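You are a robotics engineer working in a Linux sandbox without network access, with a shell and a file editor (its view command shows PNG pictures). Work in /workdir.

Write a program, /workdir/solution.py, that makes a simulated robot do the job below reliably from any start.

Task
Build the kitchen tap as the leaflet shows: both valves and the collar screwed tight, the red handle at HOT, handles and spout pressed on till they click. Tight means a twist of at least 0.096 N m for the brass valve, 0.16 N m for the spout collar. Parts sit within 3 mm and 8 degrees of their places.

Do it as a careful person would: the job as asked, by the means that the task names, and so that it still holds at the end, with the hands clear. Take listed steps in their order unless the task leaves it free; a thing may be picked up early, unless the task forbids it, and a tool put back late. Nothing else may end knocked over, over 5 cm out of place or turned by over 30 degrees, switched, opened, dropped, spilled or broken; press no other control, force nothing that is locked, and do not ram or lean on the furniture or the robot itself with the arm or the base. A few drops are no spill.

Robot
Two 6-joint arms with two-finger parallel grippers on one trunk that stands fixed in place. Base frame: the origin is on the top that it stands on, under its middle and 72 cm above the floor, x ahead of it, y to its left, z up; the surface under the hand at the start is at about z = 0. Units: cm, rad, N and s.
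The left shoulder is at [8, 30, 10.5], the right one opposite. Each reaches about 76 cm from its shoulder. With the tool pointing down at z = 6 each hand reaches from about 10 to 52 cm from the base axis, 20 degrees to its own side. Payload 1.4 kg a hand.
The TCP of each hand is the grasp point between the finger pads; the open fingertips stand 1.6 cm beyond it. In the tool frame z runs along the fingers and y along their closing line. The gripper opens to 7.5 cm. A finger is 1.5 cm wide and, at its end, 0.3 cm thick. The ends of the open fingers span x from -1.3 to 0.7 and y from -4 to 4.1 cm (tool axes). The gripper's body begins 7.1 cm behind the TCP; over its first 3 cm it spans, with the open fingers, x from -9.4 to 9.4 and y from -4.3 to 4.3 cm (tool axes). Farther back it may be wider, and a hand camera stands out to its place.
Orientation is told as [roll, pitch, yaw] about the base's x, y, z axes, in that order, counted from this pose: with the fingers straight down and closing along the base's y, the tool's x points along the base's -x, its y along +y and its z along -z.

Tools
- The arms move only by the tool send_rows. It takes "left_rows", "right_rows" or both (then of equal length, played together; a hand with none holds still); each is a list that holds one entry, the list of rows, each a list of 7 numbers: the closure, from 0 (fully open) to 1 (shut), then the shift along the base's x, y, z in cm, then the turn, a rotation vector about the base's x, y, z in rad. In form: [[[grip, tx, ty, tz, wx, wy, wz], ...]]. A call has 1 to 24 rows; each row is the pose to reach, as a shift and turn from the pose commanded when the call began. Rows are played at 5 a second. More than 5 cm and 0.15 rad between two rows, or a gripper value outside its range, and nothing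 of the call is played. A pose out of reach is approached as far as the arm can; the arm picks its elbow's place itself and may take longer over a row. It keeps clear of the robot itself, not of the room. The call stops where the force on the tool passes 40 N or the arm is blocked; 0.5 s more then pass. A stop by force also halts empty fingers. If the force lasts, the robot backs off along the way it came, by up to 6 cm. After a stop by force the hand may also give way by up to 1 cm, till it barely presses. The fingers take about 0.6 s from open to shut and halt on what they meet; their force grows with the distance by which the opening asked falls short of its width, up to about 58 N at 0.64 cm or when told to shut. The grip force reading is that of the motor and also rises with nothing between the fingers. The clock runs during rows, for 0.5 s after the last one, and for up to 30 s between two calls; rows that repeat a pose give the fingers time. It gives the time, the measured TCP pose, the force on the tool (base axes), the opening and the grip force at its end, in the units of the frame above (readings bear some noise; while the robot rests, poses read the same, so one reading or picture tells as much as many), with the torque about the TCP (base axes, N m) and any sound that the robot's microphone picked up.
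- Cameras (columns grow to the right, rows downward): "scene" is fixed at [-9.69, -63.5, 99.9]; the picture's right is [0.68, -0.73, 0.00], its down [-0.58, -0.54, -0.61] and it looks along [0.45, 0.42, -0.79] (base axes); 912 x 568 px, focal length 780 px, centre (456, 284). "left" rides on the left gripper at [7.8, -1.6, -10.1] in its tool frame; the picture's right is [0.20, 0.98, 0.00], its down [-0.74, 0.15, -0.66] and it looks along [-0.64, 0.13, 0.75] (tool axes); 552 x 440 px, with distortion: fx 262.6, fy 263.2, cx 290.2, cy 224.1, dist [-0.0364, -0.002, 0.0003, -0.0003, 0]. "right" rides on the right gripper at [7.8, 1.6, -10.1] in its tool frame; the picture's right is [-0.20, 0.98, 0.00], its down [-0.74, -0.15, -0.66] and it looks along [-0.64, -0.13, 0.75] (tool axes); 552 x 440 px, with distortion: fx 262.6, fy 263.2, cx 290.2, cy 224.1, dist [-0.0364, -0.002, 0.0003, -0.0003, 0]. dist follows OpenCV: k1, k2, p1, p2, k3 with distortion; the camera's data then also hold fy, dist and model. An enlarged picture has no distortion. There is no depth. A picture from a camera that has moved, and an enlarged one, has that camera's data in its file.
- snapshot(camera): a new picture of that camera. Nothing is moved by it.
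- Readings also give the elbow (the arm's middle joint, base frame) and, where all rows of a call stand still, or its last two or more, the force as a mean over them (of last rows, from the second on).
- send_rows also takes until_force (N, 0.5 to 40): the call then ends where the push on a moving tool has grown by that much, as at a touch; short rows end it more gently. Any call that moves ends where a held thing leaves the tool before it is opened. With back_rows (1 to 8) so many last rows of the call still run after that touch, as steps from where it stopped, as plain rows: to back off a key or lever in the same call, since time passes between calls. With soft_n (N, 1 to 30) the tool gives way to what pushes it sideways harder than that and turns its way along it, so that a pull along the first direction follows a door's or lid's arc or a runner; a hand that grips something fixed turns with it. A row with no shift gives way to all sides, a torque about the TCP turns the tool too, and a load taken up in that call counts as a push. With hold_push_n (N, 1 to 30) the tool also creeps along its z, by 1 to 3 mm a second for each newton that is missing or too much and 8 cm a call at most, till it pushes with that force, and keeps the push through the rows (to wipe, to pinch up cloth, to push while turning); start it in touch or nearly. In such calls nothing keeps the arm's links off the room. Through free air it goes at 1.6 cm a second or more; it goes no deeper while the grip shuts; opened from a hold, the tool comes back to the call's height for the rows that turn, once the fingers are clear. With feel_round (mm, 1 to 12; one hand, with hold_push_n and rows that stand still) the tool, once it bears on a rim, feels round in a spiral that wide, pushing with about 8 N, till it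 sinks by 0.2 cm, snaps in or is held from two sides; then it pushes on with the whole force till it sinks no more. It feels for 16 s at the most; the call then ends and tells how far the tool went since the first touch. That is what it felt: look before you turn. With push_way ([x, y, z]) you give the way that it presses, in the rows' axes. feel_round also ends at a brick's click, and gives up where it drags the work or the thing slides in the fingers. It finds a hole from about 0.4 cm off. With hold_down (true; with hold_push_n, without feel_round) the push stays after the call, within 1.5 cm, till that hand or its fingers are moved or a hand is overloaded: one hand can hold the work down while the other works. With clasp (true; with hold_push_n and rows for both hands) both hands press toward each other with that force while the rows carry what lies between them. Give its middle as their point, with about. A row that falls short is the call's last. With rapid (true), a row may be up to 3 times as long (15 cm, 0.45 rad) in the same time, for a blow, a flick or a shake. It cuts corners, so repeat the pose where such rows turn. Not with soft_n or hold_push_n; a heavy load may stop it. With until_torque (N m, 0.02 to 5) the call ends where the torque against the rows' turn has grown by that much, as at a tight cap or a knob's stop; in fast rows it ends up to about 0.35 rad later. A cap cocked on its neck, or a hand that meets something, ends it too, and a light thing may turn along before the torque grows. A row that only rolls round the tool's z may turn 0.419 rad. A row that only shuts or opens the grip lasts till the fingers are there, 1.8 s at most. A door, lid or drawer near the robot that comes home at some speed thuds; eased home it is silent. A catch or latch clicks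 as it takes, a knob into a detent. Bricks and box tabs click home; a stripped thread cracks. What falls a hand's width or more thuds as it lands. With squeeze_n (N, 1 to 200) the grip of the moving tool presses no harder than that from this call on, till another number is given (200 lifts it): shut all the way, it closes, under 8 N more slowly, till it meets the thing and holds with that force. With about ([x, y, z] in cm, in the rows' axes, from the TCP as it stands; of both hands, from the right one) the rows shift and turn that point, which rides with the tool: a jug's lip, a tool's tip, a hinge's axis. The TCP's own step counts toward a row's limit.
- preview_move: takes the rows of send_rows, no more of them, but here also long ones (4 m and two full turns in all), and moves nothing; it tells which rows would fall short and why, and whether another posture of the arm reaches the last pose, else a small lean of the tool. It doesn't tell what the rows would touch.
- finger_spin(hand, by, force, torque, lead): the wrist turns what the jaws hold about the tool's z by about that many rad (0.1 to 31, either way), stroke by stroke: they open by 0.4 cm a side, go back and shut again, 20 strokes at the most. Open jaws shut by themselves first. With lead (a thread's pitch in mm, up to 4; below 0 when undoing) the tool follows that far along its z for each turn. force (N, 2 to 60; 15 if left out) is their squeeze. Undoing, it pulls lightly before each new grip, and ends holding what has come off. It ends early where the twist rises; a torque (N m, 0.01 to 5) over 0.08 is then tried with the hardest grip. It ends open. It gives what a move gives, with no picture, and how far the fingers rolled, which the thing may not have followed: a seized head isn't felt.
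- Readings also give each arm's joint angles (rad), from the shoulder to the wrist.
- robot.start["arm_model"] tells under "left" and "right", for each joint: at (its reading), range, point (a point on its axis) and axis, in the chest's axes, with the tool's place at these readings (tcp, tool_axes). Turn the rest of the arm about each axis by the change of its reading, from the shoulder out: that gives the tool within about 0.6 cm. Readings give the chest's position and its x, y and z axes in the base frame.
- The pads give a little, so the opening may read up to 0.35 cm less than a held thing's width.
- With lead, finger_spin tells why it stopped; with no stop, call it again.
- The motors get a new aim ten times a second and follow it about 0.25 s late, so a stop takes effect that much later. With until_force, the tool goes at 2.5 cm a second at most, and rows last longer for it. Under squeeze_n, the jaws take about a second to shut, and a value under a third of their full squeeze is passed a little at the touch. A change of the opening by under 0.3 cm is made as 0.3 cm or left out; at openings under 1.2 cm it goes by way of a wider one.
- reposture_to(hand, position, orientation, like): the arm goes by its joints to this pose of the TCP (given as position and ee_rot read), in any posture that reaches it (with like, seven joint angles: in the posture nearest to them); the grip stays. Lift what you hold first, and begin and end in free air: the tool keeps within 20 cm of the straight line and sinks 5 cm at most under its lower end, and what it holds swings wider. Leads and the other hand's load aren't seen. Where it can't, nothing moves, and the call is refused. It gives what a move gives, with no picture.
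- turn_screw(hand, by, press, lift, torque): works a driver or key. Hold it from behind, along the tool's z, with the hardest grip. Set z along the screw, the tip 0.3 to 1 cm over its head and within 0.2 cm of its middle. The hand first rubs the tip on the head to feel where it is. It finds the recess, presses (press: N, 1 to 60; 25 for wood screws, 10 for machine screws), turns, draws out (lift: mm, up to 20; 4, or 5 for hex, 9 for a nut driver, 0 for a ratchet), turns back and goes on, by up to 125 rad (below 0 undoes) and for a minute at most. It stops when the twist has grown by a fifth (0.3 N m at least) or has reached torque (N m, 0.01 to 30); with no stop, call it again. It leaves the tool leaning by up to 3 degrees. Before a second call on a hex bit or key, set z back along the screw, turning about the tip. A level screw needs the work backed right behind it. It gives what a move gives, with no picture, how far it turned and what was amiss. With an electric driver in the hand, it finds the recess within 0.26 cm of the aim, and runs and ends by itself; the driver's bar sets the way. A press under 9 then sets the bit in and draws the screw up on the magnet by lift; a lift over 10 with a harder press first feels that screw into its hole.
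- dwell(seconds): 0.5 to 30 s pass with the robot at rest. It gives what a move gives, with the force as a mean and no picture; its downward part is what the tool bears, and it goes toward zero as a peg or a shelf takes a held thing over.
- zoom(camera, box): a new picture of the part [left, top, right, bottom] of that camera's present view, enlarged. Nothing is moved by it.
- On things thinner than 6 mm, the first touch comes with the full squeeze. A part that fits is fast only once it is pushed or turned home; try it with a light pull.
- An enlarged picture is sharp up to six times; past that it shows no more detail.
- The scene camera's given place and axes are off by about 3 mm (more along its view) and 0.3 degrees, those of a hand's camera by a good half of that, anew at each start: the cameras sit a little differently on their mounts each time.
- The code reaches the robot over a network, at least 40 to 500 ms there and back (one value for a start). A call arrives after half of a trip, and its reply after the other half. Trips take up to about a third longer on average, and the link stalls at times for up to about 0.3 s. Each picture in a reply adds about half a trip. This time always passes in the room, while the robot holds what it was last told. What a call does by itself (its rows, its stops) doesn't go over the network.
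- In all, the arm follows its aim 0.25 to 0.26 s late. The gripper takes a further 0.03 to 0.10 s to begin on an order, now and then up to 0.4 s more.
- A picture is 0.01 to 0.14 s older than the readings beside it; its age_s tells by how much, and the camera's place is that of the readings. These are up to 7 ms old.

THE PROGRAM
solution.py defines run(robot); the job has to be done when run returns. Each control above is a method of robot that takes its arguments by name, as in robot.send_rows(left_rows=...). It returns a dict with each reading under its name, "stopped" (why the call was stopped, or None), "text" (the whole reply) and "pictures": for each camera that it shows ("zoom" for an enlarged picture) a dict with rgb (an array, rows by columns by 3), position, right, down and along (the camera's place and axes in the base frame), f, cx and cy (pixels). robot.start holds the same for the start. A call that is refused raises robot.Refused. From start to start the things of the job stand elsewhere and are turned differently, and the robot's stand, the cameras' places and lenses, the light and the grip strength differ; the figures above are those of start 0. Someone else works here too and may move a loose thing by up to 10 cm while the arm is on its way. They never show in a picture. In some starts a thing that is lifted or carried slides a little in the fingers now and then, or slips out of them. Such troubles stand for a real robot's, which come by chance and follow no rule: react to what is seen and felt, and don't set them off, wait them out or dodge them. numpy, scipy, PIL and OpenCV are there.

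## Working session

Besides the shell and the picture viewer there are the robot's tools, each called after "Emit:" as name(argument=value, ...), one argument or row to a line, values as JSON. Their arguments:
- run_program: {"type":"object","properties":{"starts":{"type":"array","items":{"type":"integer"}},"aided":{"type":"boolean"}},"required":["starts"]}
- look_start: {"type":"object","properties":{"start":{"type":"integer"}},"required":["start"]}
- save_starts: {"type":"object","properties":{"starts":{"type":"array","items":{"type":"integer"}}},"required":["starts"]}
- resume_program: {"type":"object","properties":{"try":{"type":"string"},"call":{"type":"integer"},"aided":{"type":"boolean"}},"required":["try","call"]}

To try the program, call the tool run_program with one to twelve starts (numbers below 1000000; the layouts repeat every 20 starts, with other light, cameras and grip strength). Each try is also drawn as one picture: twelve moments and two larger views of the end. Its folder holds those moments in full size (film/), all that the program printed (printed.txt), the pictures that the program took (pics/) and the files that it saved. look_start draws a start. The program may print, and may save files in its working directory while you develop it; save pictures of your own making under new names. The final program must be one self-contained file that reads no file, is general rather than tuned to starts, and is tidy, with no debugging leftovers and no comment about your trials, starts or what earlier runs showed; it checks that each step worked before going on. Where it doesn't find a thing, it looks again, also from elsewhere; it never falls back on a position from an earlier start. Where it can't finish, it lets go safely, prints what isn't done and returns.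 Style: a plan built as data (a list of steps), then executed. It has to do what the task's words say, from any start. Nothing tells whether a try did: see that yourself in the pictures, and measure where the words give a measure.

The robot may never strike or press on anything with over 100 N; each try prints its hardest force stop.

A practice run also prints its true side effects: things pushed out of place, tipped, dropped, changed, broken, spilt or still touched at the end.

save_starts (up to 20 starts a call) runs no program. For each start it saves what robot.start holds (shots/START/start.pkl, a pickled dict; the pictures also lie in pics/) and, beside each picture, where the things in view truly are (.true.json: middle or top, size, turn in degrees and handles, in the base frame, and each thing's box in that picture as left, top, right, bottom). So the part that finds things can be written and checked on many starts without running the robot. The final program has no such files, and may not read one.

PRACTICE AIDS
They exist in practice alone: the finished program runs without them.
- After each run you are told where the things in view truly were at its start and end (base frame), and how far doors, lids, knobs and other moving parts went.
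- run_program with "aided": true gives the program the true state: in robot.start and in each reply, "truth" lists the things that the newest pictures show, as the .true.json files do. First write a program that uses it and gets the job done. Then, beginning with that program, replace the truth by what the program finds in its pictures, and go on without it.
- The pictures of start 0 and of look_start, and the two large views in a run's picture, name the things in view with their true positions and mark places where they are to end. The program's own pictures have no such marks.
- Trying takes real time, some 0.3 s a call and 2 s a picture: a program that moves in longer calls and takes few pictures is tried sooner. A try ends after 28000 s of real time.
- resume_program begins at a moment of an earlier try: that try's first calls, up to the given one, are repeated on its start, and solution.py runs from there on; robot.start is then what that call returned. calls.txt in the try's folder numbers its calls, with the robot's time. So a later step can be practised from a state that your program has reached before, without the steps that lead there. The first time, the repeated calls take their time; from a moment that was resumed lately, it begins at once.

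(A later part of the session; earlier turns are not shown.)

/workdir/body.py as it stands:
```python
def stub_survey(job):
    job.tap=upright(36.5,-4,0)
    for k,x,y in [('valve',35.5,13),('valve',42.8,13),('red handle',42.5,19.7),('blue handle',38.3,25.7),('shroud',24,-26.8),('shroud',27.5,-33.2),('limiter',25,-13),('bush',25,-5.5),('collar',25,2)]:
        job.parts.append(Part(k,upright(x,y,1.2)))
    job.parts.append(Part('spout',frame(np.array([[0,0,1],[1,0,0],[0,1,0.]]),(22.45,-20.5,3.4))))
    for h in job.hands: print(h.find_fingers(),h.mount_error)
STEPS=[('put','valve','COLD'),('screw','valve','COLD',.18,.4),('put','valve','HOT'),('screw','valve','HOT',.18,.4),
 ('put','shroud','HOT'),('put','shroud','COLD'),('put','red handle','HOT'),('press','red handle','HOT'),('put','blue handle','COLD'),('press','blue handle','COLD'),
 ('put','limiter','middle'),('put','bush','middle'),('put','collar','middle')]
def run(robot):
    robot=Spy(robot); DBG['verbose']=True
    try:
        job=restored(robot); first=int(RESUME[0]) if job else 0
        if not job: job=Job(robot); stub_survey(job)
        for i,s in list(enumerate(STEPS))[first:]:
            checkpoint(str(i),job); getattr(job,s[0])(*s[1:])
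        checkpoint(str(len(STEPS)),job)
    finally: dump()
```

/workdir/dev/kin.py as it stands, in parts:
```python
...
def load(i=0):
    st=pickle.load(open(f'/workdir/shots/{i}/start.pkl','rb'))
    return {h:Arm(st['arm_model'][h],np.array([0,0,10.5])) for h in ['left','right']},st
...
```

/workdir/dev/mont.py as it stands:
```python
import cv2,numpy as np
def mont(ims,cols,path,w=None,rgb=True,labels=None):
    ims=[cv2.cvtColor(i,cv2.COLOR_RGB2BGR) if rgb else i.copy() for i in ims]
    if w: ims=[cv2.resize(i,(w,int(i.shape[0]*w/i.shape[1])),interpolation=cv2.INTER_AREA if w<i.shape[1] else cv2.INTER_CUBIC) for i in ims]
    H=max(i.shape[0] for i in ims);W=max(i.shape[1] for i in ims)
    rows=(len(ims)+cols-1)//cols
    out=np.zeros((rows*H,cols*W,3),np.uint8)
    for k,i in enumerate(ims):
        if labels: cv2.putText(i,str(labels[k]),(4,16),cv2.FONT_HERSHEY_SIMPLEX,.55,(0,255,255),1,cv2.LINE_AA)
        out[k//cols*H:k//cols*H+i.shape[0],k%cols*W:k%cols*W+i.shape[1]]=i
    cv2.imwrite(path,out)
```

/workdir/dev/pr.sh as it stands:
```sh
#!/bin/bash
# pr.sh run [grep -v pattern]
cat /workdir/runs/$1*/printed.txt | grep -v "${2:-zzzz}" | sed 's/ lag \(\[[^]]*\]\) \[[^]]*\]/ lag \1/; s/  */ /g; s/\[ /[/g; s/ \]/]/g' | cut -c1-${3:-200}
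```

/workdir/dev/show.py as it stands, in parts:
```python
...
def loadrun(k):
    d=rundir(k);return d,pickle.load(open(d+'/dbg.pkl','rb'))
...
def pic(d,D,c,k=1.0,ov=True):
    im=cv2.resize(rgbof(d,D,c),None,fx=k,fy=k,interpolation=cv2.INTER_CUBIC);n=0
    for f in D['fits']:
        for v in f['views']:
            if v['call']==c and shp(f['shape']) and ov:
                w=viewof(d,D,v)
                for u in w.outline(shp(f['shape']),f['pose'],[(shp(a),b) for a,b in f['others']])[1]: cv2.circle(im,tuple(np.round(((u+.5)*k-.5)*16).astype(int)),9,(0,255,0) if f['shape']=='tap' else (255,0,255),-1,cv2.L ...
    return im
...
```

```bash
cd /workdir && dev/pr.sh 013 'zzz' 190 | sed 's/tcp \[[^]]*\] yaw [-0-9.]* //; s/ T \[[^]]*\]//' | sed -n '/mark 10/,/mark 12/p'; python3 - <<'E'
import pickle
D=pickle.load(open('/workdir/runs/013_start5/dbg.pkl','rb'))
for c,n,kw,r in D['log']:
    if c>575:
        t=[(x['name'],x['centre'],x['tilt']) for x in r.get('truth',[]) if 'limiter' in x['name'] or 'bush' in x['name']]
        if n=='zoom' or c in(583,584,585,586,587): print(c,n,t)
E
python3 dev/show.py 013 | true; ls runs/013*/pics | tail -22 | tr '\n' ' '
```

```text
== mark 10 at call 539
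plan limiter middle left [16. -66.14 -48.1]
 fit#44 [545] limiter 0.65 d=[-0.04 -0.11 -0.04] rot=[-2.98 -0.18 0.]
 fit#45 [549] limiter 0.55 d=[0.13 -0.16 -0.06] rot=[0.02 0.22 0.]
 fit#46 [557] limiter 0.52 d=[-0.04 -0.02 -0.03] rot=[0.38 0.23 0.01]
 fit#47 [560] limiter 0.46 d=[0.28 -0.29 0.24] rot=[-0.56 -0.41 -0.01]
[561] took est [25.15 -13.41 3.63] lean 0.3 true ([25.2, -12.9, 3.7], -90.0, 1) lag [-0.01 -0.23 0.55] F [-1.2 1.3 -2.5] w 2.12
 fit#48 [564] tap 0.50 d=[0.18 0.23 -0.23] rot=[0.06 0.51 -2.62]
 fit#49 [565] limiter 0.63 d=[0.07 -0.04 -0.07] rot=[-0.38 -0.11 0.]
 fit#50 [567] tap 0.50 d=[-0.04 0.01 0.07] rot=[0.9 0.27 0.43]
 fit#51 [571] tap 0.50 d=[0.01 -0.06 -0.02] rot=[0.55 -1.19 0.05]
[575] lined est [36.54 -4.03 12.12] lean 0.7 true ([36.5, -3.7, 12.3], -71.0, 1) lag [-0.1 -0.17 0.38] F [1.3 -1.1 0.2] w 2.12
[576] lower [0.02 -0.04 0.6] lag [-0.11 -0.14 0.5] F [2.3 -2.9 1.] w 2.12
[577] lower [-0.01 0. 0.21] lag [-0.09 -0.15 0.49] F [3.6 -2.6 1.5] w 2.12
[578] lower [-0.01 -0.01 0.19] lag [-0.08 -0.15 0.22] F [1.5 -3.4 2.8] w 2.12
[579] lower [0.04 0.03 0.18] lag [-0.11 -0.19 -0.03] F [0.3 0.2 1.3] w 2.12
[580] lower [-0.02 -0.03 0.19] lag [-0.08 -0.16 -0.3] F [1.6 -2.7 3.6] w 2.12
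[581] lower [-0. -0.01 0.17] lag [-0.08 -0.16 -0.55] F [2.9 -3.6 4.9] w 2.12
[582] lower [0.02 -0.02 0.17] lag [-0.08 -0.16 -0.79] F [2. -1.5 5.7] w 2.12
[584] put short 0.17 est [36.53 -3.91 11.17] lean 0.0 true ([36.6, -4.0, 10.9], -77.0, 49) lag [-0.01 -0.08 0.] F [1.5 -0.9 0.2] w 3.52
== mark 11 at call 585
plan bush middle right [12. 52.17 40.42]
 fit#52 [590] bush 0.67 d=[0.33 -0.56 -0.03] rot=[-0.77 1.32 0.01]
 fit#53 [593] bush 0.64 d=[0.03 -0. 0.01] rot=[0.07 0.19 0.]
 fit#54 [595] bush 0.62 d=[-0. -0.04 -0.01] rot=[0.02 -0. -0.]
 fit#55 [598] bush 0.57 d=[0.14 0.17 0.34] rot=[-0. -0.29 -0.]
[599] took est [25.15 -6.37 4.37] lean 0.9 true ([24.9, -5.8, 4.4], -90.0, 1) lag [0.35 0.21 0.66] F [0.5 0.7 -1.] w 2.16
 fit#56 [602] tap 0.53 d=[0.3 -0.35 0.07] rot=[0.55 -0.39 -0.03]
 fit#57 [603] bush 0.61 d=[0. -0.02 -0.] rot=[0.03 0.2 -0.]
 fit#58 [606] tap 0.48 d=[-0.11 0.03 0.13] rot=[-0.23 0.04 -0.22]
 fit#59 [610] tap 0.48 d=[-0.09 0.08 0.] rot=[-0.08 0.03 0.13]
[612] lined est [36.52 -4.03 12.87] lean 0.1 true ([36.5, -4.0, 13.1], -102.0, 1) lag [0.12 0.21 0.44] F [0.6 0.1 -0.9] w 2.16
[613] lower [0.01 0.04 2.01] lag [0.12 0.16 0.2] F [2.8 1.5 1.7] w 2.16
[614] lower [0.01 0.05 1.87] lag [0.14 0.14 -0.06] F [1.6 1.8 3.] w 2.16
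[615] lower [-0.01 0.04 1.65] lag [0.16 0.13 -0.24] F [1.9 2.1 1.7] w 2.16
[616] lower [-0.01 0.05 1.27] lag [0.16 0.08 -0.26] F [1.6 2.1 1.8] w 2.16
[617] lower [0.04 0.02 1.05] lag [0.14 0.09 -0.43] F [1.6 2.4 4.6] w 2.16
[618] lower [0.03 0.03 1.] lag [0.14 0.07 -0.78] F [2.9 1.7 6.3] w 2.16
[620] put short 1.00 est [36.49 -4.01 11.72] lean 0.0 true ([36.5, -3.9, 12.0], -102.0, 2) lag [0. 0.01 -0.02] F [1.2 0.4 -0.4] w 3.56
== mark 12 at call 621
583 send_rows [('flow limiter', [36.5, -3.6, 11.4], 1), ('spout bush', [25.0, -5.5, 2.6], 0)]
584 send_rows [('flow limiter', [36.6, -4.0, 10.9], 49), ('spout bush', [25.0, -5.5, 2.6], 0)]
585 send_rows [('flow limiter', [36.6, -4.0, 10.9], 49), ('spout bush', [25.0, -5.5, 2.6], 0)]
586 send_rows [('flow limiter', [36.6, -4.0, 10.9], 49), ('spout bush', [25.0, -5.5, 2.6], 0)]
587 send_rows [('flow limiter', [36.6, -4.0, 10.9], 49), ('spout bush', [25.0, -5.5, 2.6], 0)]
590 zoom [('flow limiter', [36.6, -4.0, 10.9], 49), ('spout bush', [25.0, -5.5, 2.6], 0)]
593 zoom [('flow limiter', [36.6, -4.0, 10.9], 49), ('spout bush', [25.0, -5.5, 2.6], 0)]
595 zoom [('flow limiter', [36.6, -4.0, 10.9], 49), ('spout bush', [25.0, -5.5, 2.6], 0)]
598 zoom [('flow limiter', [36.6, -4.0, 10.9], 49), ('spout bush', [25.1, -5.5, 2.6], 0)]
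602 zoom [('flow limiter', [36.6, -4.0, 10.9], 49), ('spout bush', [36.1, -3.3, 14.6], 1)]
603 zoom [('flow limiter', [36.6, -4.0, 10.9], 49), ('spout bush', [36.1, -3.3, 14.6], 1)]
606 zoom [('flow limiter', [36.6, -4.0, 10.9], 51), ('spout bush', [36.6, -4.0, 13.0], 1)]
610 zoom [('flow limiter', [36.6, -4.0, 10.9], 51), ('spout bush', [36.6, -4.1, 13.1], 1)]
624 zoom [('flow limiter', [36.6, -3.9, 9.9], 48), ('spout bush', [36.4, -4.0, 11.9], 5)]
627 zoom [('flow limiter', [36.6, -3.9, 9.9], 48), ('spout bush', [36.4, -4.0, 11.9], 5)]
630 zoom [('flow limiter', [36.6, -3.9, 9.9], 48), ('spout bush', [36.4, -4.0, 11.9], 5)]
638 zoom [('flow limiter', [36.6, -3.9, 9.9], 48), ('spout bush', [36.4, -4.0, 11.9], 5)]
642 zoom [('flow limiter', [36.6, -3.9, 9.9], 48), ('spout bush', [36.4, -4.0, 11.9], 5)]
643 zoom [('flow limiter', [36.6, -3.9, 9.9], 48), ('spout bush', [36.4, -4.0, 11.9], 5)]
645 zoom [('flow limiter', [36.6, -3.9, 9.9], 48), ('spout bush', [36.4, -4.0, 11.9], 5)]
653 zoom [('flow limiter', [36.6, -3.9, 9.8], 47), ('spout bush', [36.4, -4.0, 11.9], 5)]
663 zoom [('flow limiter', [36.6, -3.9, 9.8], 46), ('spout bush', [36.4, -4.0, 11.8], 4)]
663_zoom.json 663_zoom.png 667_zoom.json 667_zoom.png 681_zoom.json 681_zoom.png 684_zoom.json 684_zoom.png 687_zoom.json 687_zoom.png 696_zoom.json 696_zoom.png 700_zoom.json 700_zoom.png 701_zoom.json 701_zoom.png 703_zoom.json 703_zoom.png 711_zoom.json 711_zoom.png 721_zoom.json 721_zoom.png 
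```

```bash
cd /workdir && python3 dev/show.py 013 557 560 565 564 571 606 k=1 cols=3
```

```text
(no output)
```

View /workdir/tmp/a.png

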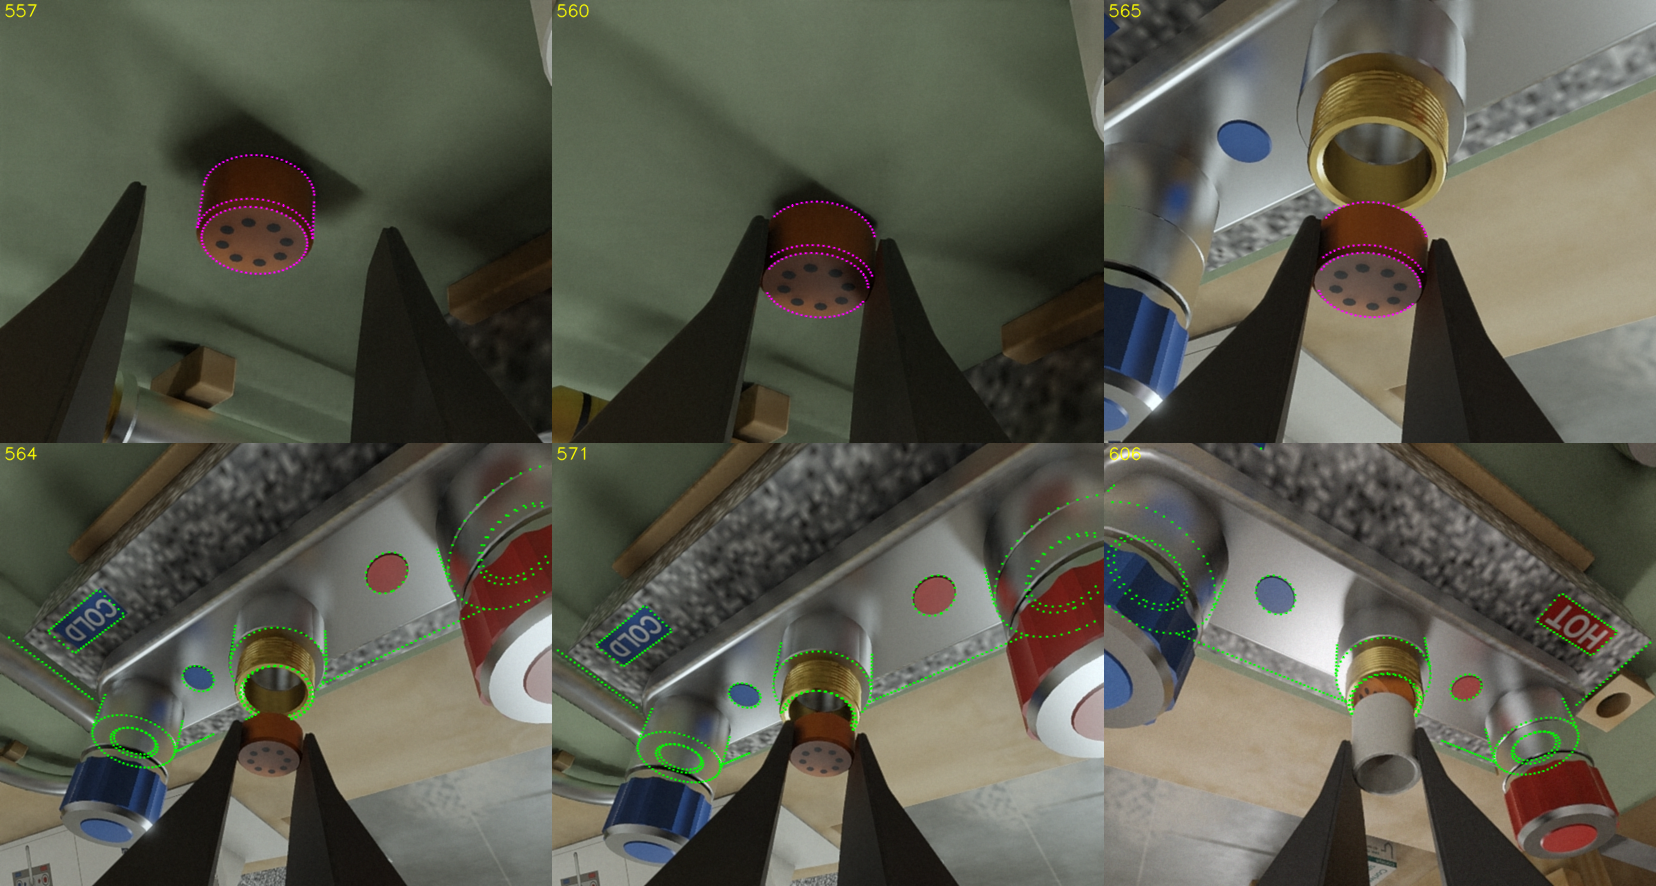

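```bash
cd /workdir && cat > tmp/v.py <<'E'
import sys; sys.path.insert(0,'/workdir/dev')
from show import *
ims=[]
for run,c,box in (('011',278,(176,60,376,260)),('013',333,(150,40,400,290)),('013',565,(170,110,370,330)),('011',36,(180,110,340,270))):
    d,D=loadrun(run)
    k=500/(box[2]-box[0])
    for ov in (False,True):
        im=pic(d,D,c,k,ov); ims.append(cv2.resize(im[int(box[1]*k):int(box[3]*k),int(box[0]*k):int(box[2]*k)],(440,440)))
mont(ims[::2]+ims[1::2],4,'/workdir/tmp/a.png')
d,D=loadrun('013')
for c,n,kw,r in D['log']:
    if n=='send_rows' and (553<=c<=561): print(c,len(kw['left_rows'][0]),np.array(kw['left_rows'][0][-1][:4]),r['left_position'],np.array(r['left_ee_rot'])*57.3)
    if n=='send_rows' and (591<=c<=599): print(c,len(kw['right_rows'][0]),np.array(kw['right_rows'][0][-1][:4]),r['right_position'],np.array(r['right_ee_rot'])*57.3)
E
python3 tmp/v.py; cat dev/ba.py | head -60
```

```text
553 3 [ 0.41 -0.01 -0.04 -0.12] [25.04, -13.03, 4.18] [  2.23 -20.05 -65.32]
554 2 [ 0.41  0.02 -0.02 -0.09] [25.0, -13.11, 4.12] [  1.89 -19.2  -65.32]
555 2 [ 0.41  0.06  0.07 -0.05] [25.06, -13.12, 4.13] [  1.89 -19.2  -65.32]
556 2 [ 0.41  0.    0.08 -0.06] [25.09, -13.11, 4.13] [  1.89 -19.2  -65.32]
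558 3 [ 0.41 -0.14 -0.03 -0.04] [25.05, -13.12, 4.12] [  1.89 -19.2  -65.32]
559 7 [1. 0. 0. 0.] [24.96, -12.96, 3.77] [  2.01 -18.91 -65.38]
561 6 [1.  0.  0.  2.5] [24.97, -12.89, 5.69] [  2.01 -18.34 -65.44]
591 7 [ 0.4   0.42 -0.57 -1.26] [25.28, -6.68, 6.38] [ 0.17 -8.59 52.6 ]
592 6 [ 0.4   0.17 -0.03 -1.22] [25.5, -6.72, 5.15] [ 0.17 -8.59 52.6 ]
594 7 [ 0.4  -0.07 -0.04 -0.62] [25.42, -6.69, 4.47] [ 0.52 -8.31 52.6 ]
596 3 [ 0.4   0.   -0.06 -0.11] [25.44, -6.77, 4.43] [ 0.52 -8.31 52.54]
597 7 [1. 0. 0. 0.] [25.38, -6.84, 4.13] [ 0.69 -8.31 52.6 ]
599 6 [1.  0.  0.  2.5] [25.18, -7.13, 5.93] [ 0.8  -7.16 52.6 ]
from fit0 import *
from scipy.optimize import least_squares
def measure(v,M,T,s):
    P,u,t,I=samples(v,M,T)
    n,d,g=profiles(v,u,t,int(3*s)+2);pos,st=peaks(d,g)
    w=st*np.exp(-.5*(pos/s)**2);k=w.argmax(1);a=np.arange(len(k));ok=w[a,k]>.1
    return (u+pos[a,k][:,None]*n)[ok],I[ok],P[ok],n[ok]
def resid(v,M,T,u,I,P0,n):
    Ti=inv(T);eye=app(Ti,v.T[:3,3]);D=np.c_[(u-v.c)/v.f,np.ones(len(u))]@(Ti[:3,:3]@v.T[:3,:3]).T
    P=np.zeros_like(P0)
    for k in np.unique(I):
        e=M['edges'][k];m=I==k;p=P0[m]
        if e[0]=='circle':
            d=p[:,:2]-[e[1],e[2]];d/=np.linalg.norm(d,axis=1,keepdims=True)
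            P[m]=np.c_[[e[1],e[2]]+e[4]*d,np.full(len(p),e[3])]
        elif e[0]=='line':
            A,B=np.array(e[1],float),np.array(e[2],float);t=(B-A)/np.linalg.norm(B-A);P[m]=A+((p-A)@t)[:,None]*t
        else:
            d=p[:,:2]-[e[1],e[2]];d/=np.linalg.norm(d,axis=1,keepdims=True)
            P[m]=np.c_[[e[1],e[2]]+e[3]*d,p[:,2]]
    return ((v.px(app(T,P))-u)*n).sum(1)
def bundle(groups,Ts,make,D,free,sigs=(4,3,2,1.5,1,1)):
    D=dict(D);Ts=[T.copy() for T in Ts]
    for s in sigs:
        M=make(D);obs=[[measure(v,M,T,s*(1 if v.f>400 else .6)) for v in g] for g,T in zip(groups,Ts)]
        for it in range(3):
            n=len(free);H=np.eye(n+6*len(Ts))*np.r_[np.full(n,25.),np.full(6*len(Ts),1.)];b=np.zeros(len(H));M=make(D);Ms=[make({**D,k:D[k]+1e-3}) for k in free];allr=[]
            for j,(g,T) in enumerate(zip(groups,Ts)):
                for v,o in zip(g,obs[j]):
                    if len(o[0])==0: continue
                    r=resid(v,M,T,*o);J=[(resid(v,m,T,*o)-r)/1e-3 for m in Ms]
                    for a in range(6):
                        x=np.zeros(6);x[a]=1e-4;J.append((resid(v,M,T@frame(rv(x[:3]),x[3:]),*o)-r)/1e-4)
                    J=np.array(J).T;w=1/(1+(r/(.5*s))**2);ix=np.r_[0:n,n+6*j:n+6*j+6]
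                    H[np.ix_(ix,ix)]+=J.T@(J*w[:,None]);b[ix]-=J.T@(w*r);allr.append(r)
            x=np.linalg.solve(H,b)
            for a,k in enumerate(free): D[k]+=x[a]
            Ts=[T@frame(rv(x[n+6*j:n+6*j+3]),x[n+6*j+3:n+6*j+6]) for j,T in enumerate(Ts)]
    print('median res',np.median(np.abs(np.concatenate(allr))))
    return D,Ts
```

View /workdir/tmp/a.png

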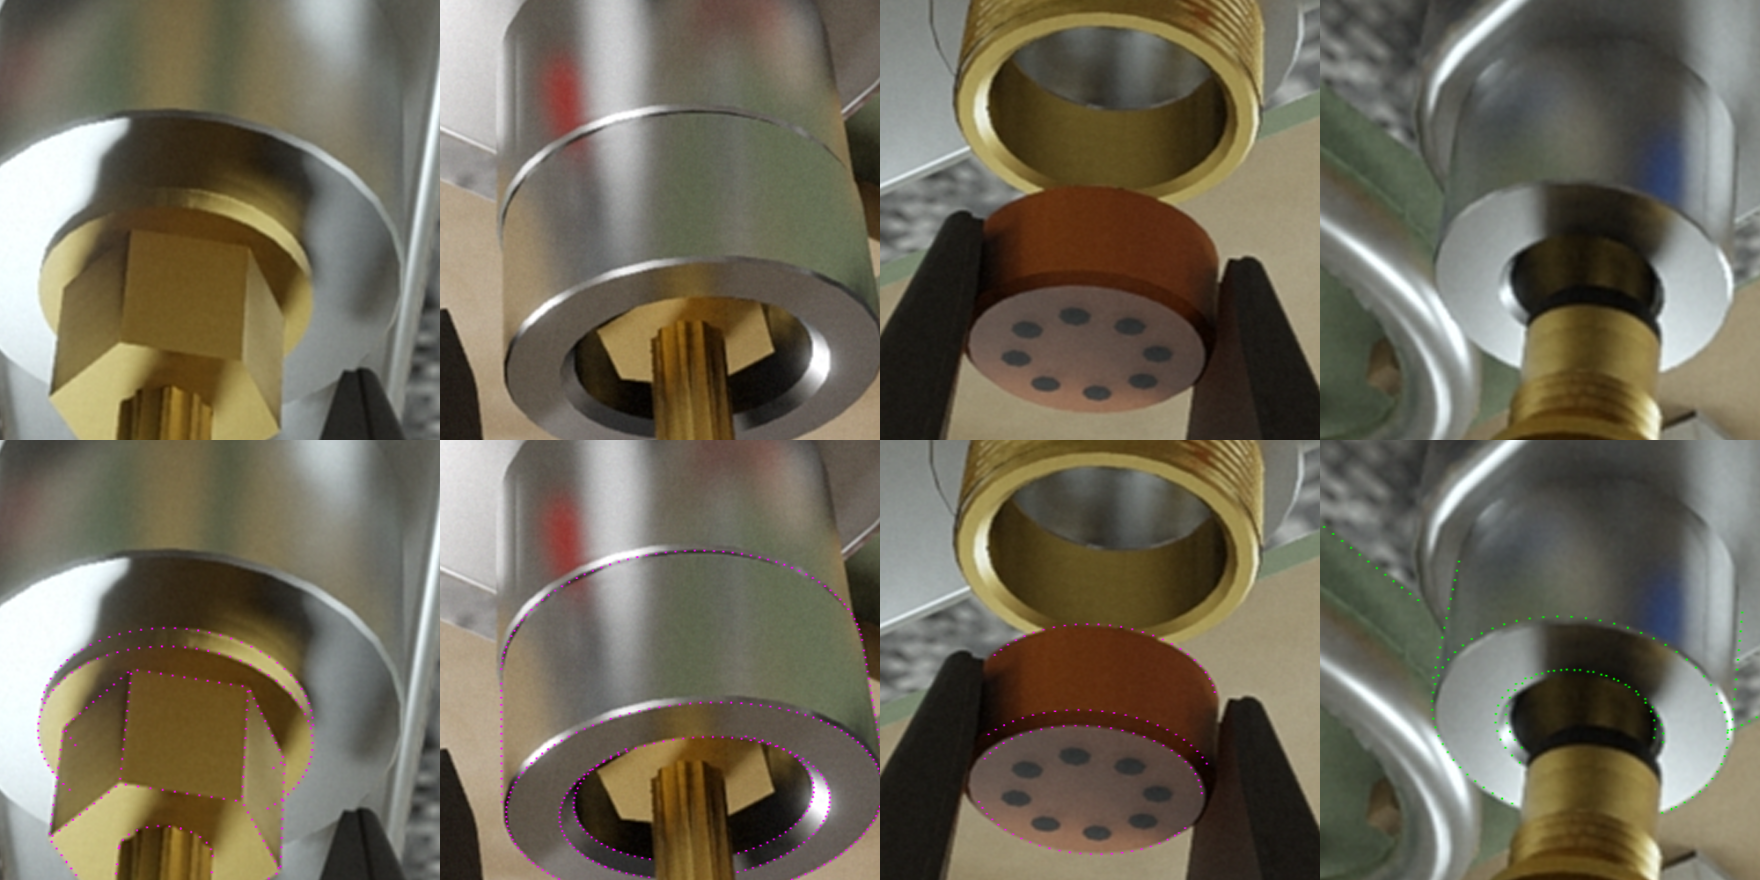

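```bash
cd /workdir && ls && wc -l src/*.py body.py dev/*.py && cat mk.sh && cat src/10_geometry.py src/20_shapes.py
```

```text
__pycache__
body.py
dev
mk.sh
pics
runs
shots
solution.py
src
start0
tmp
  146 src/10_geometry.py
  180 src/20_shapes.py
  180 src/30_vision.py
  155 src/40_hand.py
  348 src/50_job.py
   18 body.py
   40 dev/ba.py
   17 dev/body_seq.py
  134 dev/fit0.py
   75 dev/hooks.py
   41 dev/kin.py
   11 dev/mont.py
   25 dev/parts0.py
   20 dev/plot.py
   23 dev/rect.py
   34 dev/show.py
   23 dev/xl.py
 1470 total
#!/bin/bash
# mk.sh [run mark]
cd /workdir
python3 - "$@" <<'P' > tmp/resume.py
import sys,glob,pickle,base64
if len(sys.argv)>1:
    d=sorted(glob.glob(f'runs/{sys.argv[1]}*'))[-1]; c,b=pickle.load(open(d+'/dbg.pkl','rb'))['marks'][sys.argv[2]]
    print('RESUME =',(sys.argv[2],c,base64.b64encode(b).decode())); print('resume',d,'call',c,file=sys.stderr)
else: print('RESUME = None')
P
cat src/*.py tmp/resume.py dev/hooks.py body.py > solution.py; python3 -m py_compile solution.py && date
"""Builds the kitchen tap of the leaflet with two soft arms and their hand cameras.

The arms' readings are millimetres and degrees off, so every fine move is made against what the
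hand camera sees: outline models of the tap body and of its parts are fitted to its pictures.
Lengths are in cm, angles in rad unless a name says otherwise. A pose is a 4 x 4 matrix.
"""
from dataclasses import dataclass, field

import cv2
import numpy as np
from numpy.linalg import inv, norm
from scipy.spatial.transform import Rotation


class Trouble(Exception):
    """Something did not go as it should."""


# ---------------------------------------------------------------- geometry

UP = np.array([0.0, 0.0, 1.0])
TOOL_DOWN = np.diag([-1.0, 1.0, -1.0])
DEG = np.pi / 180


def rot(vector):
    return cv2.Rodrigues(np.asarray(vector, float))[0]


def rotvec(matrix):
    return Rotation.from_matrix(matrix[:3, :3]).as_rotvec()


def frame(axes=np.eye(3), place=(0, 0, 0)):
    pose = np.eye(4)
    pose[:3, :3], pose[:3, 3] = axes, place
    return pose


def carry(pose, points):
    return np.asarray(points, float) @ pose[:3, :3].T + pose[:3, 3]


def unit(v):
    v = np.asarray(v, float)
    return v / (norm(v, axis=-1, keepdims=True) + 1e-12)


def shifted(pose, shift):
    return frame(pose[:3, :3], pose[:3, 3] + shift)


def raised(pose, height):
    return shifted(pose, height * UP)


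def turned(pose, vector, centre):
    turn = rot(vector)
    return frame(turn, centre - turn @ centre) @ pose


def upright(x, y, z, yaw=0.0):
    return frame(rot(yaw * UP), (x, y, z))


def yaw_of(pose):
    """The heading of a pose, taken from its y axis (for a hand: its closing line)."""
    return np.arctan2(-pose[0, 1], pose[1, 1])


def lean_of(pose):
    return np.arccos(np.clip(pose[2, 2], -1, 1))


def swing(a, b):
    """The shortest turn that takes direction a to direction b, as a rotation vector."""
    axis = np.cross(unit(a), unit(b))
    return unit(axis) * np.arctan2(norm(axis), unit(a) @ unit(b))


def wrap(angle, period=2 * np.pi):
    return (angle + period / 2) % period - period / 2


def between(a, b, share):
    turn = rot(share * rotvec(b[:3, :3] @ a[:3, :3].T))
    return frame(turn @ a[:3, :3], a[:3, 3] + share * (b[:3, 3] - a[:3, 3]))


def tool_axes(yaw, tilt):
    """Fingers down, then leaning forward by tilt, the whole turned to yaw."""
    return rot(yaw * UP) @ rot([0, -tilt, 0]) @ TOOL_DOWN


def clean(axes):
    u, _, vt = np.linalg.svd(axes)
    return u @ vt


class Arm:
    """Kinematics of one arm."""

    def __init__(self, model, chest):
        used = [i for i, axis in enumerate(model["axis"]) if norm(axis) > 0.5]
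        self.rest = np.array(model["at"])[used]
        self.limits = np.array(model["range"])[used]
        self.points = carry(chest, np.array(model["point"])[used])
        self.axes = unit(np.array(model["axis"])[used]) @ chest[:3, :3].T
        self.tool = chest @ frame(clean(np.array(model["tool_axes"]).T), model["tcp"])
        self.base = self.points[0, :2]

    def forward(self, joints):
        """The tool's pose and the Jacobian (shift above turn)."""
        link = np.eye(4)
        points, axes = [], []
        for point, axis, angle in zip(self.points, self.axes, joints - self.rest):
            points.append(carry(link, point))
            axes.append(link[:3, :3] @ axis)
            link = link @ turned(np.eye(4), axis * angle, point)
        pose = link @ self.tool
        return pose, np.hstack([np.cross(axes, pose[:3, 3] - points), axes]).T

    def inverse(self, pose):
        """Joint angles for a pose, limits aside, or None."""
        joints = self.rest.copy()
        joints[0] += self.axes[0, 2] * self.bearing(pose[:3, 3])
        for _ in range(40):
            now, jacobian = self.forward(joints)
            error = np.r_[pose[:3, 3] - now[:3, 3], rotvec(pose[:3, :3] @ now[:3, :3].T)]
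            if norm(error[:3]) < 1e-4 and norm(error[3:]) < 1e-5:
                return joints
            step = np.linalg.lstsq(jacobian, error, rcond=1e-6)[0]
            joints += step * min(1.0, 0.4 / np.abs(step).max())
        return None

    def margin(self, pose):
        """How far the joints stay from their ends at this pose; below zero it is out of reach."""
        joints = self.inverse(pose)
        if joints is None:
            return -1.0
        room = np.minimum(joints - self.limits[:, 0], self.limits[:, 1] - joints)
        room[2] = min(room[2], joints[2] - 0.45)  # keep the elbow from straightening
        return room.min()

    def bearing(self, point):
        return np.arctan2(point[1] - self.base[1], point[0] - self.base[0])


# ---------------------------------------------------------------- shapes of the kit
# Every shape stands on its origin with its axis along z. The tap body's origin lies on the bench
# under its middle socket, with y towards HOT and the labels on the -x side.

BOARD = 1.2  # top of the kit board
SLAB, DECK, BOSS, NIPPLE = 5.0, 7.0, 9.4, 10.8  # heights on the tap body
SOCKETS = {"HOT": 8.5, "COLD": -8.5, "middle": 0.0}  # along the body's y
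HEX_FLATS = 1.7
OPEN = 7.5  # widest opening of the fingers
TIP = 1.6  # the fingertips stand this far beyond the TCP


@dataclass
class Shape:
    """Edges to fit to pictures, and upright tubes (x, y, r in, r out, z0, z1) that block sight."""
    edges: list
    solids: list
    middle: tuple

    def joined(self, other, pose):
        """This shape with another one standing on it."""
        def moved(edge):
            def points(eye, step):
                at, ways = edge(carry(inv(pose), eye), step)
                return carry(pose, at), ways @ pose[:3, :3].T
            return points
        x0, y0, z = pose[:3, 3]
        solids = [(x + x0, y + y0, inner, outer, z0 + z, z1 + z) for x, y, inner, outer, z0, z1 in other.solids]
        return Shape(self.edges + [moved(edge) for edge in other.edges], self.solids + solids, self.middle)

    def gap(self, points):
        """The least distance of the points (own frame) from the shape."""
        x, y, _, outer, z0, z1 = np.array(self.solids, float).T[:, :, None]
        aside = np.hypot(points[:, 0] - x, points[:, 1] - y) - outer
        beyond = np.maximum(z0 - points[:, 2], points[:, 2] - z1)
        return (np.hypot(aside.clip(0), beyond.clip(0)) + np.maximum(aside, beyond).clip(max=0)).min()


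def circle(z, r, side="all", x=0.0, y=0.0):
    def points(eye, step):
        angles = np.arange(0, 2 * np.pi, min(step / r, 0.3))
        out = np.c_[np.cos(angles), np.sin(angles), 0 * angles]
        at = np.array([x, y, z]) + r * out
        near = ((eye - at) * out).sum(1) > 0
        keep = {"all": near | True, "near": near, "far": ~near}[side]
        return at[keep], np.cross(UP, out)[keep]
    return points


def line(a, b, hidden_from=None):
    a, b = np.array(a, float), np.array(b, float)

    def points(eye, step):
        n = max(2, int(norm(b - a) / step))
        if hidden_from is not None and (eye - a) @ hidden_from > 0:
            n = 0
        shares = (np.arange(n) + 0.5) / max(n, 1)
        return a + shares[:, None] * (b - a), np.tile(unit(b - a), (n, 1))
    return points


def tube(path, r):
    """The two outlines of a round tube along a path."""
    path = np.array(path, float)
    run = np.r_[0, np.cumsum(norm(np.diff(path, axis=0), axis=1))]

    def along(s):
        return np.stack([np.interp(s, run, path[:, k]) for k in range(3)], 1)

    def points(eye, step):
        n = max(2, int(run[-1] / step))
        s = (np.arange(n) + 0.5) / n * run[-1]
        at, way = along(s), unit(along(s + 0.3) - along(s - 0.3))
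        sight = eye - at
        sight -= way * (sight * way).sum(1, keepdims=True)
        keep = norm(sight, axis=1) > 1.5 * r
        at, way, sight = at[keep], way[keep], sight[keep]
        front = (r / norm(sight, axis=1))[:, None]
        side = np.sqrt(1 - front ** 2) * np.cross(way, unit(sight))
        at = at + r * front * unit(sight)
        return np.vstack([at + r * side, at - r * side]), np.vstack([way, way])
    return points


def wall(r, z0, z1, y=0.0):
    return tube([(0, y, z0), (0, y, z1)], r)


def tap_shape():
    edges = [line((5, -12.5, SLAB), (5, 12.5, SLAB), hidden_from=(1, 0, 0)),
             circle(NIPPLE, 1.39, "far"), circle(NIPPLE, 1.35), circle(NIPPLE - 0.1, 1.25),
             circle(BOSS, 1.875), wall(1.9, DECK + 0.1, BOSS - 0.1)]
    solids = [(0, 0, 1.2, 1.87, DECK, BOSS), (0, 0, 1.35, 1.5, BOSS, NIPPLE - 0.06)]
    solids += [(0, y, 0, 2.7, SLAB, DECK - 0.05) for y in np.linspace(-8.5, 8.5, 13)]
    solids += [(x, y, 0, 2.0, BOARD, SLAB - 0.05) for x in (-4, -0.5, 3) for y in np.linspace(-10.5, 10.5, 9)]
    for s in (1, -1):
        y = s * SOCKETS["HOT"]
        label = [(-5.03, y - 2, SLAB), (-3.53, y - 2, SLAB), (-3.53, y + 2, SLAB), (-5.03, y + 2, SLAB)]
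        edges += [line(a, b) for a, b in zip(label, label[1:] + label[:1])]
        edges += [circle(BOSS, 1.965, y=y), circle(BOSS, 1.12, y=y), circle(BOSS - 0.12, 1.0, y=y),
                  wall(2.0, DECK + 0.1, BOSS - 0.1, y=y),
                  circle(DECK, 0.745, "near", y=s * 4.7), circle(DECK + 0.065, 0.745, "far", y=s * 4.7),
                  line((-6, s * 12.5, SLAB), (5, s * 12.5, SLAB), hidden_from=(0, s, 0))]
        solids.append((0, y, 1.12, 1.97, DECK, BOSS))
    return Shape(edges, solids, (0, 0, 8))


def valve_shape():
    edges = [circle(2.4, 1.2), circle(2.2, 1.2, "near"), wall(0.395, 3.7, 5.4),
             circle(5.4, 0.395), circle(3.6, 0.395, "near")]
    corners = [(0.98 * np.cos(a), 0.98 * np.sin(a)) for a in np.arange(7) * np.pi / 3]
    for a, b in zip(corners, corners[1:]):
        edges += [line((*a, 3.6), (*b, 3.6)), line((*a, 2.4), (*b, 2.4)), line((*a, 2.4), (*a, 3.6))]
    solids = [(0, 0, 0, 0.9, 0, 2.2), (0, 0, 0, 1.2, 2.2, 2.4), (0, 0, 0, HEX_FLATS / 2, 2.4, 3.6),
              (0, 0, 0, 0.395, 3.6, 5.4)]
    return Shape(edges, solids, (0, 0, 3.2))


def ring_shape(r, height, face_out, face_in, bore):
    edges = [circle(height, face_out), circle(0.02, r, "near"), wall(r, 0.1, height - 0.1)]
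    if bore:
        edges += [circle(height, face_in), circle(height - face_in + bore, bore)]
    return Shape(edges, [(0, 0, face_in, face_out - 0.02, 0, height)], (0, 0, height * 0.7))


def limiter_shape():
    shape = ring_shape(1.1, 1.2, 1.0, 0, 0)
    shape.edges.append(circle(1.1, 1.1, "near"))
    return shape


def handle_shape():
    edges = [circle(3.0, 1.8), circle(3.05, 1.09, "far"), circle(3.0, 1.1, "near"),
             circle(2.7, 1.95, "near"), wall(2.03, 0.5, 2.4)]
    return Shape(edges, [(0, 0, 0, 1.75, 0, 3.0), (0, 0, 0, 1.92, 0, 2.65)], (0, 0, 2.2))


SPOUT_BEND = [(6.5 * np.cos(a) - 6.5, 0, 14.0 + 6.5 * np.sin(a)) for a in np.linspace(0, np.pi, 37)]
SPOUT_PATH = [(0, 0, 3.5)] + SPOUT_BEND + [(-13, 0, 13.0)]


def spout_shape():
    edges = [tube(SPOUT_PATH, 1.0), wall(0.89, 0.2, 2.9), circle(0, 0.77), circle(3.0, 1.2, "near"),
             circle(3.4, 1.2, "near"), tube([(-13, 0, 12.9), (-13, 0, 11.8)], 1.1)]
    edges += [circle(z, 0.9, "near") for z in (0.75, 0.95, 1.55, 1.75)]
    solids = [(0, 0, 0, 0.77, 0, 0.15), (0, 0, 0, 0.89, 0.15, 3.0), (0, 0, 0, 1.2, 3.0, 3.4), (0, 0, 0, 0.98, 3.4, 14)]
    solids += [(x, 0, 0, 0.75, z - 0.6, z + 0.6) for x, _, z in SPOUT_BEND[2::2] + [(-13, 0, 12.6)]]
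    return Shape(edges, solids, (0, 0, 5))


def finger_shape(width):
    """The outline of the open fingers in the tool's frame, as the hand camera sees it."""
    edges = []
    for s in (1, -1):
        y = s * width / 2
        edges += [line((0.7, y + s * 0.26, 1.5), (0.7, y + s * 0.62, -0.9)),
                  line((0.7, y + s * 0.68, -1.3), (0.7, y + s * 1.51, -3.5)),
                  line((0.5, y, 1.6), (-0.4, y, 1.6)), line((-0.66, y, 1.4), (-2.34, y, -0.5))]
    return Shape(edges, [], (0, 0, 0))


def gripper_points(width):
    """Points on the outside of the fingers, the gripper's body and its camera, in the tool's frame."""
    points = []
    for z in np.linspace(TIP, -4.6, 9):
        thickness = np.interp(z, (-3.5, -1, TIP), (1.5, 0.65, 0.3))
        back = np.interp(z, (-4.6, -0.5, TIP), (-10, -2.4, -0.6))
        points += [(x, s * (width / 2 + y), z) for x in np.linspace(back, 0.7, 6) for y in (0, thickness) for s in (1, -1)]
    points += [(x, y, z) for x in np.linspace(-9.4, 9.4, 13) for y in np.linspace(-4.3, 4.3, 5) for z in (-7.1, -10, -13)]
    return np.array(points)


TAP = tap_shape()
ARM_FOOT = Shape([], [(0, 0, 0, 6.2, 0, 14)], (0, 0, 7))
SHAPES = {"valve": valve_shape(), "shroud": ring_shape(2.0, 1.8, 1.955, 1.41, 1.26),
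          "red handle": handle_shape(), "blue handle": handle_shape(), "limiter": limiter_shape(),
          "bush": ring_shape(1.15, 2.8, 1.115, 0.985, 0.945),
          "collar": ring_shape(1.9, 2.2, 1.867, 1.105, 0.955), "spout": spout_shape()}
```

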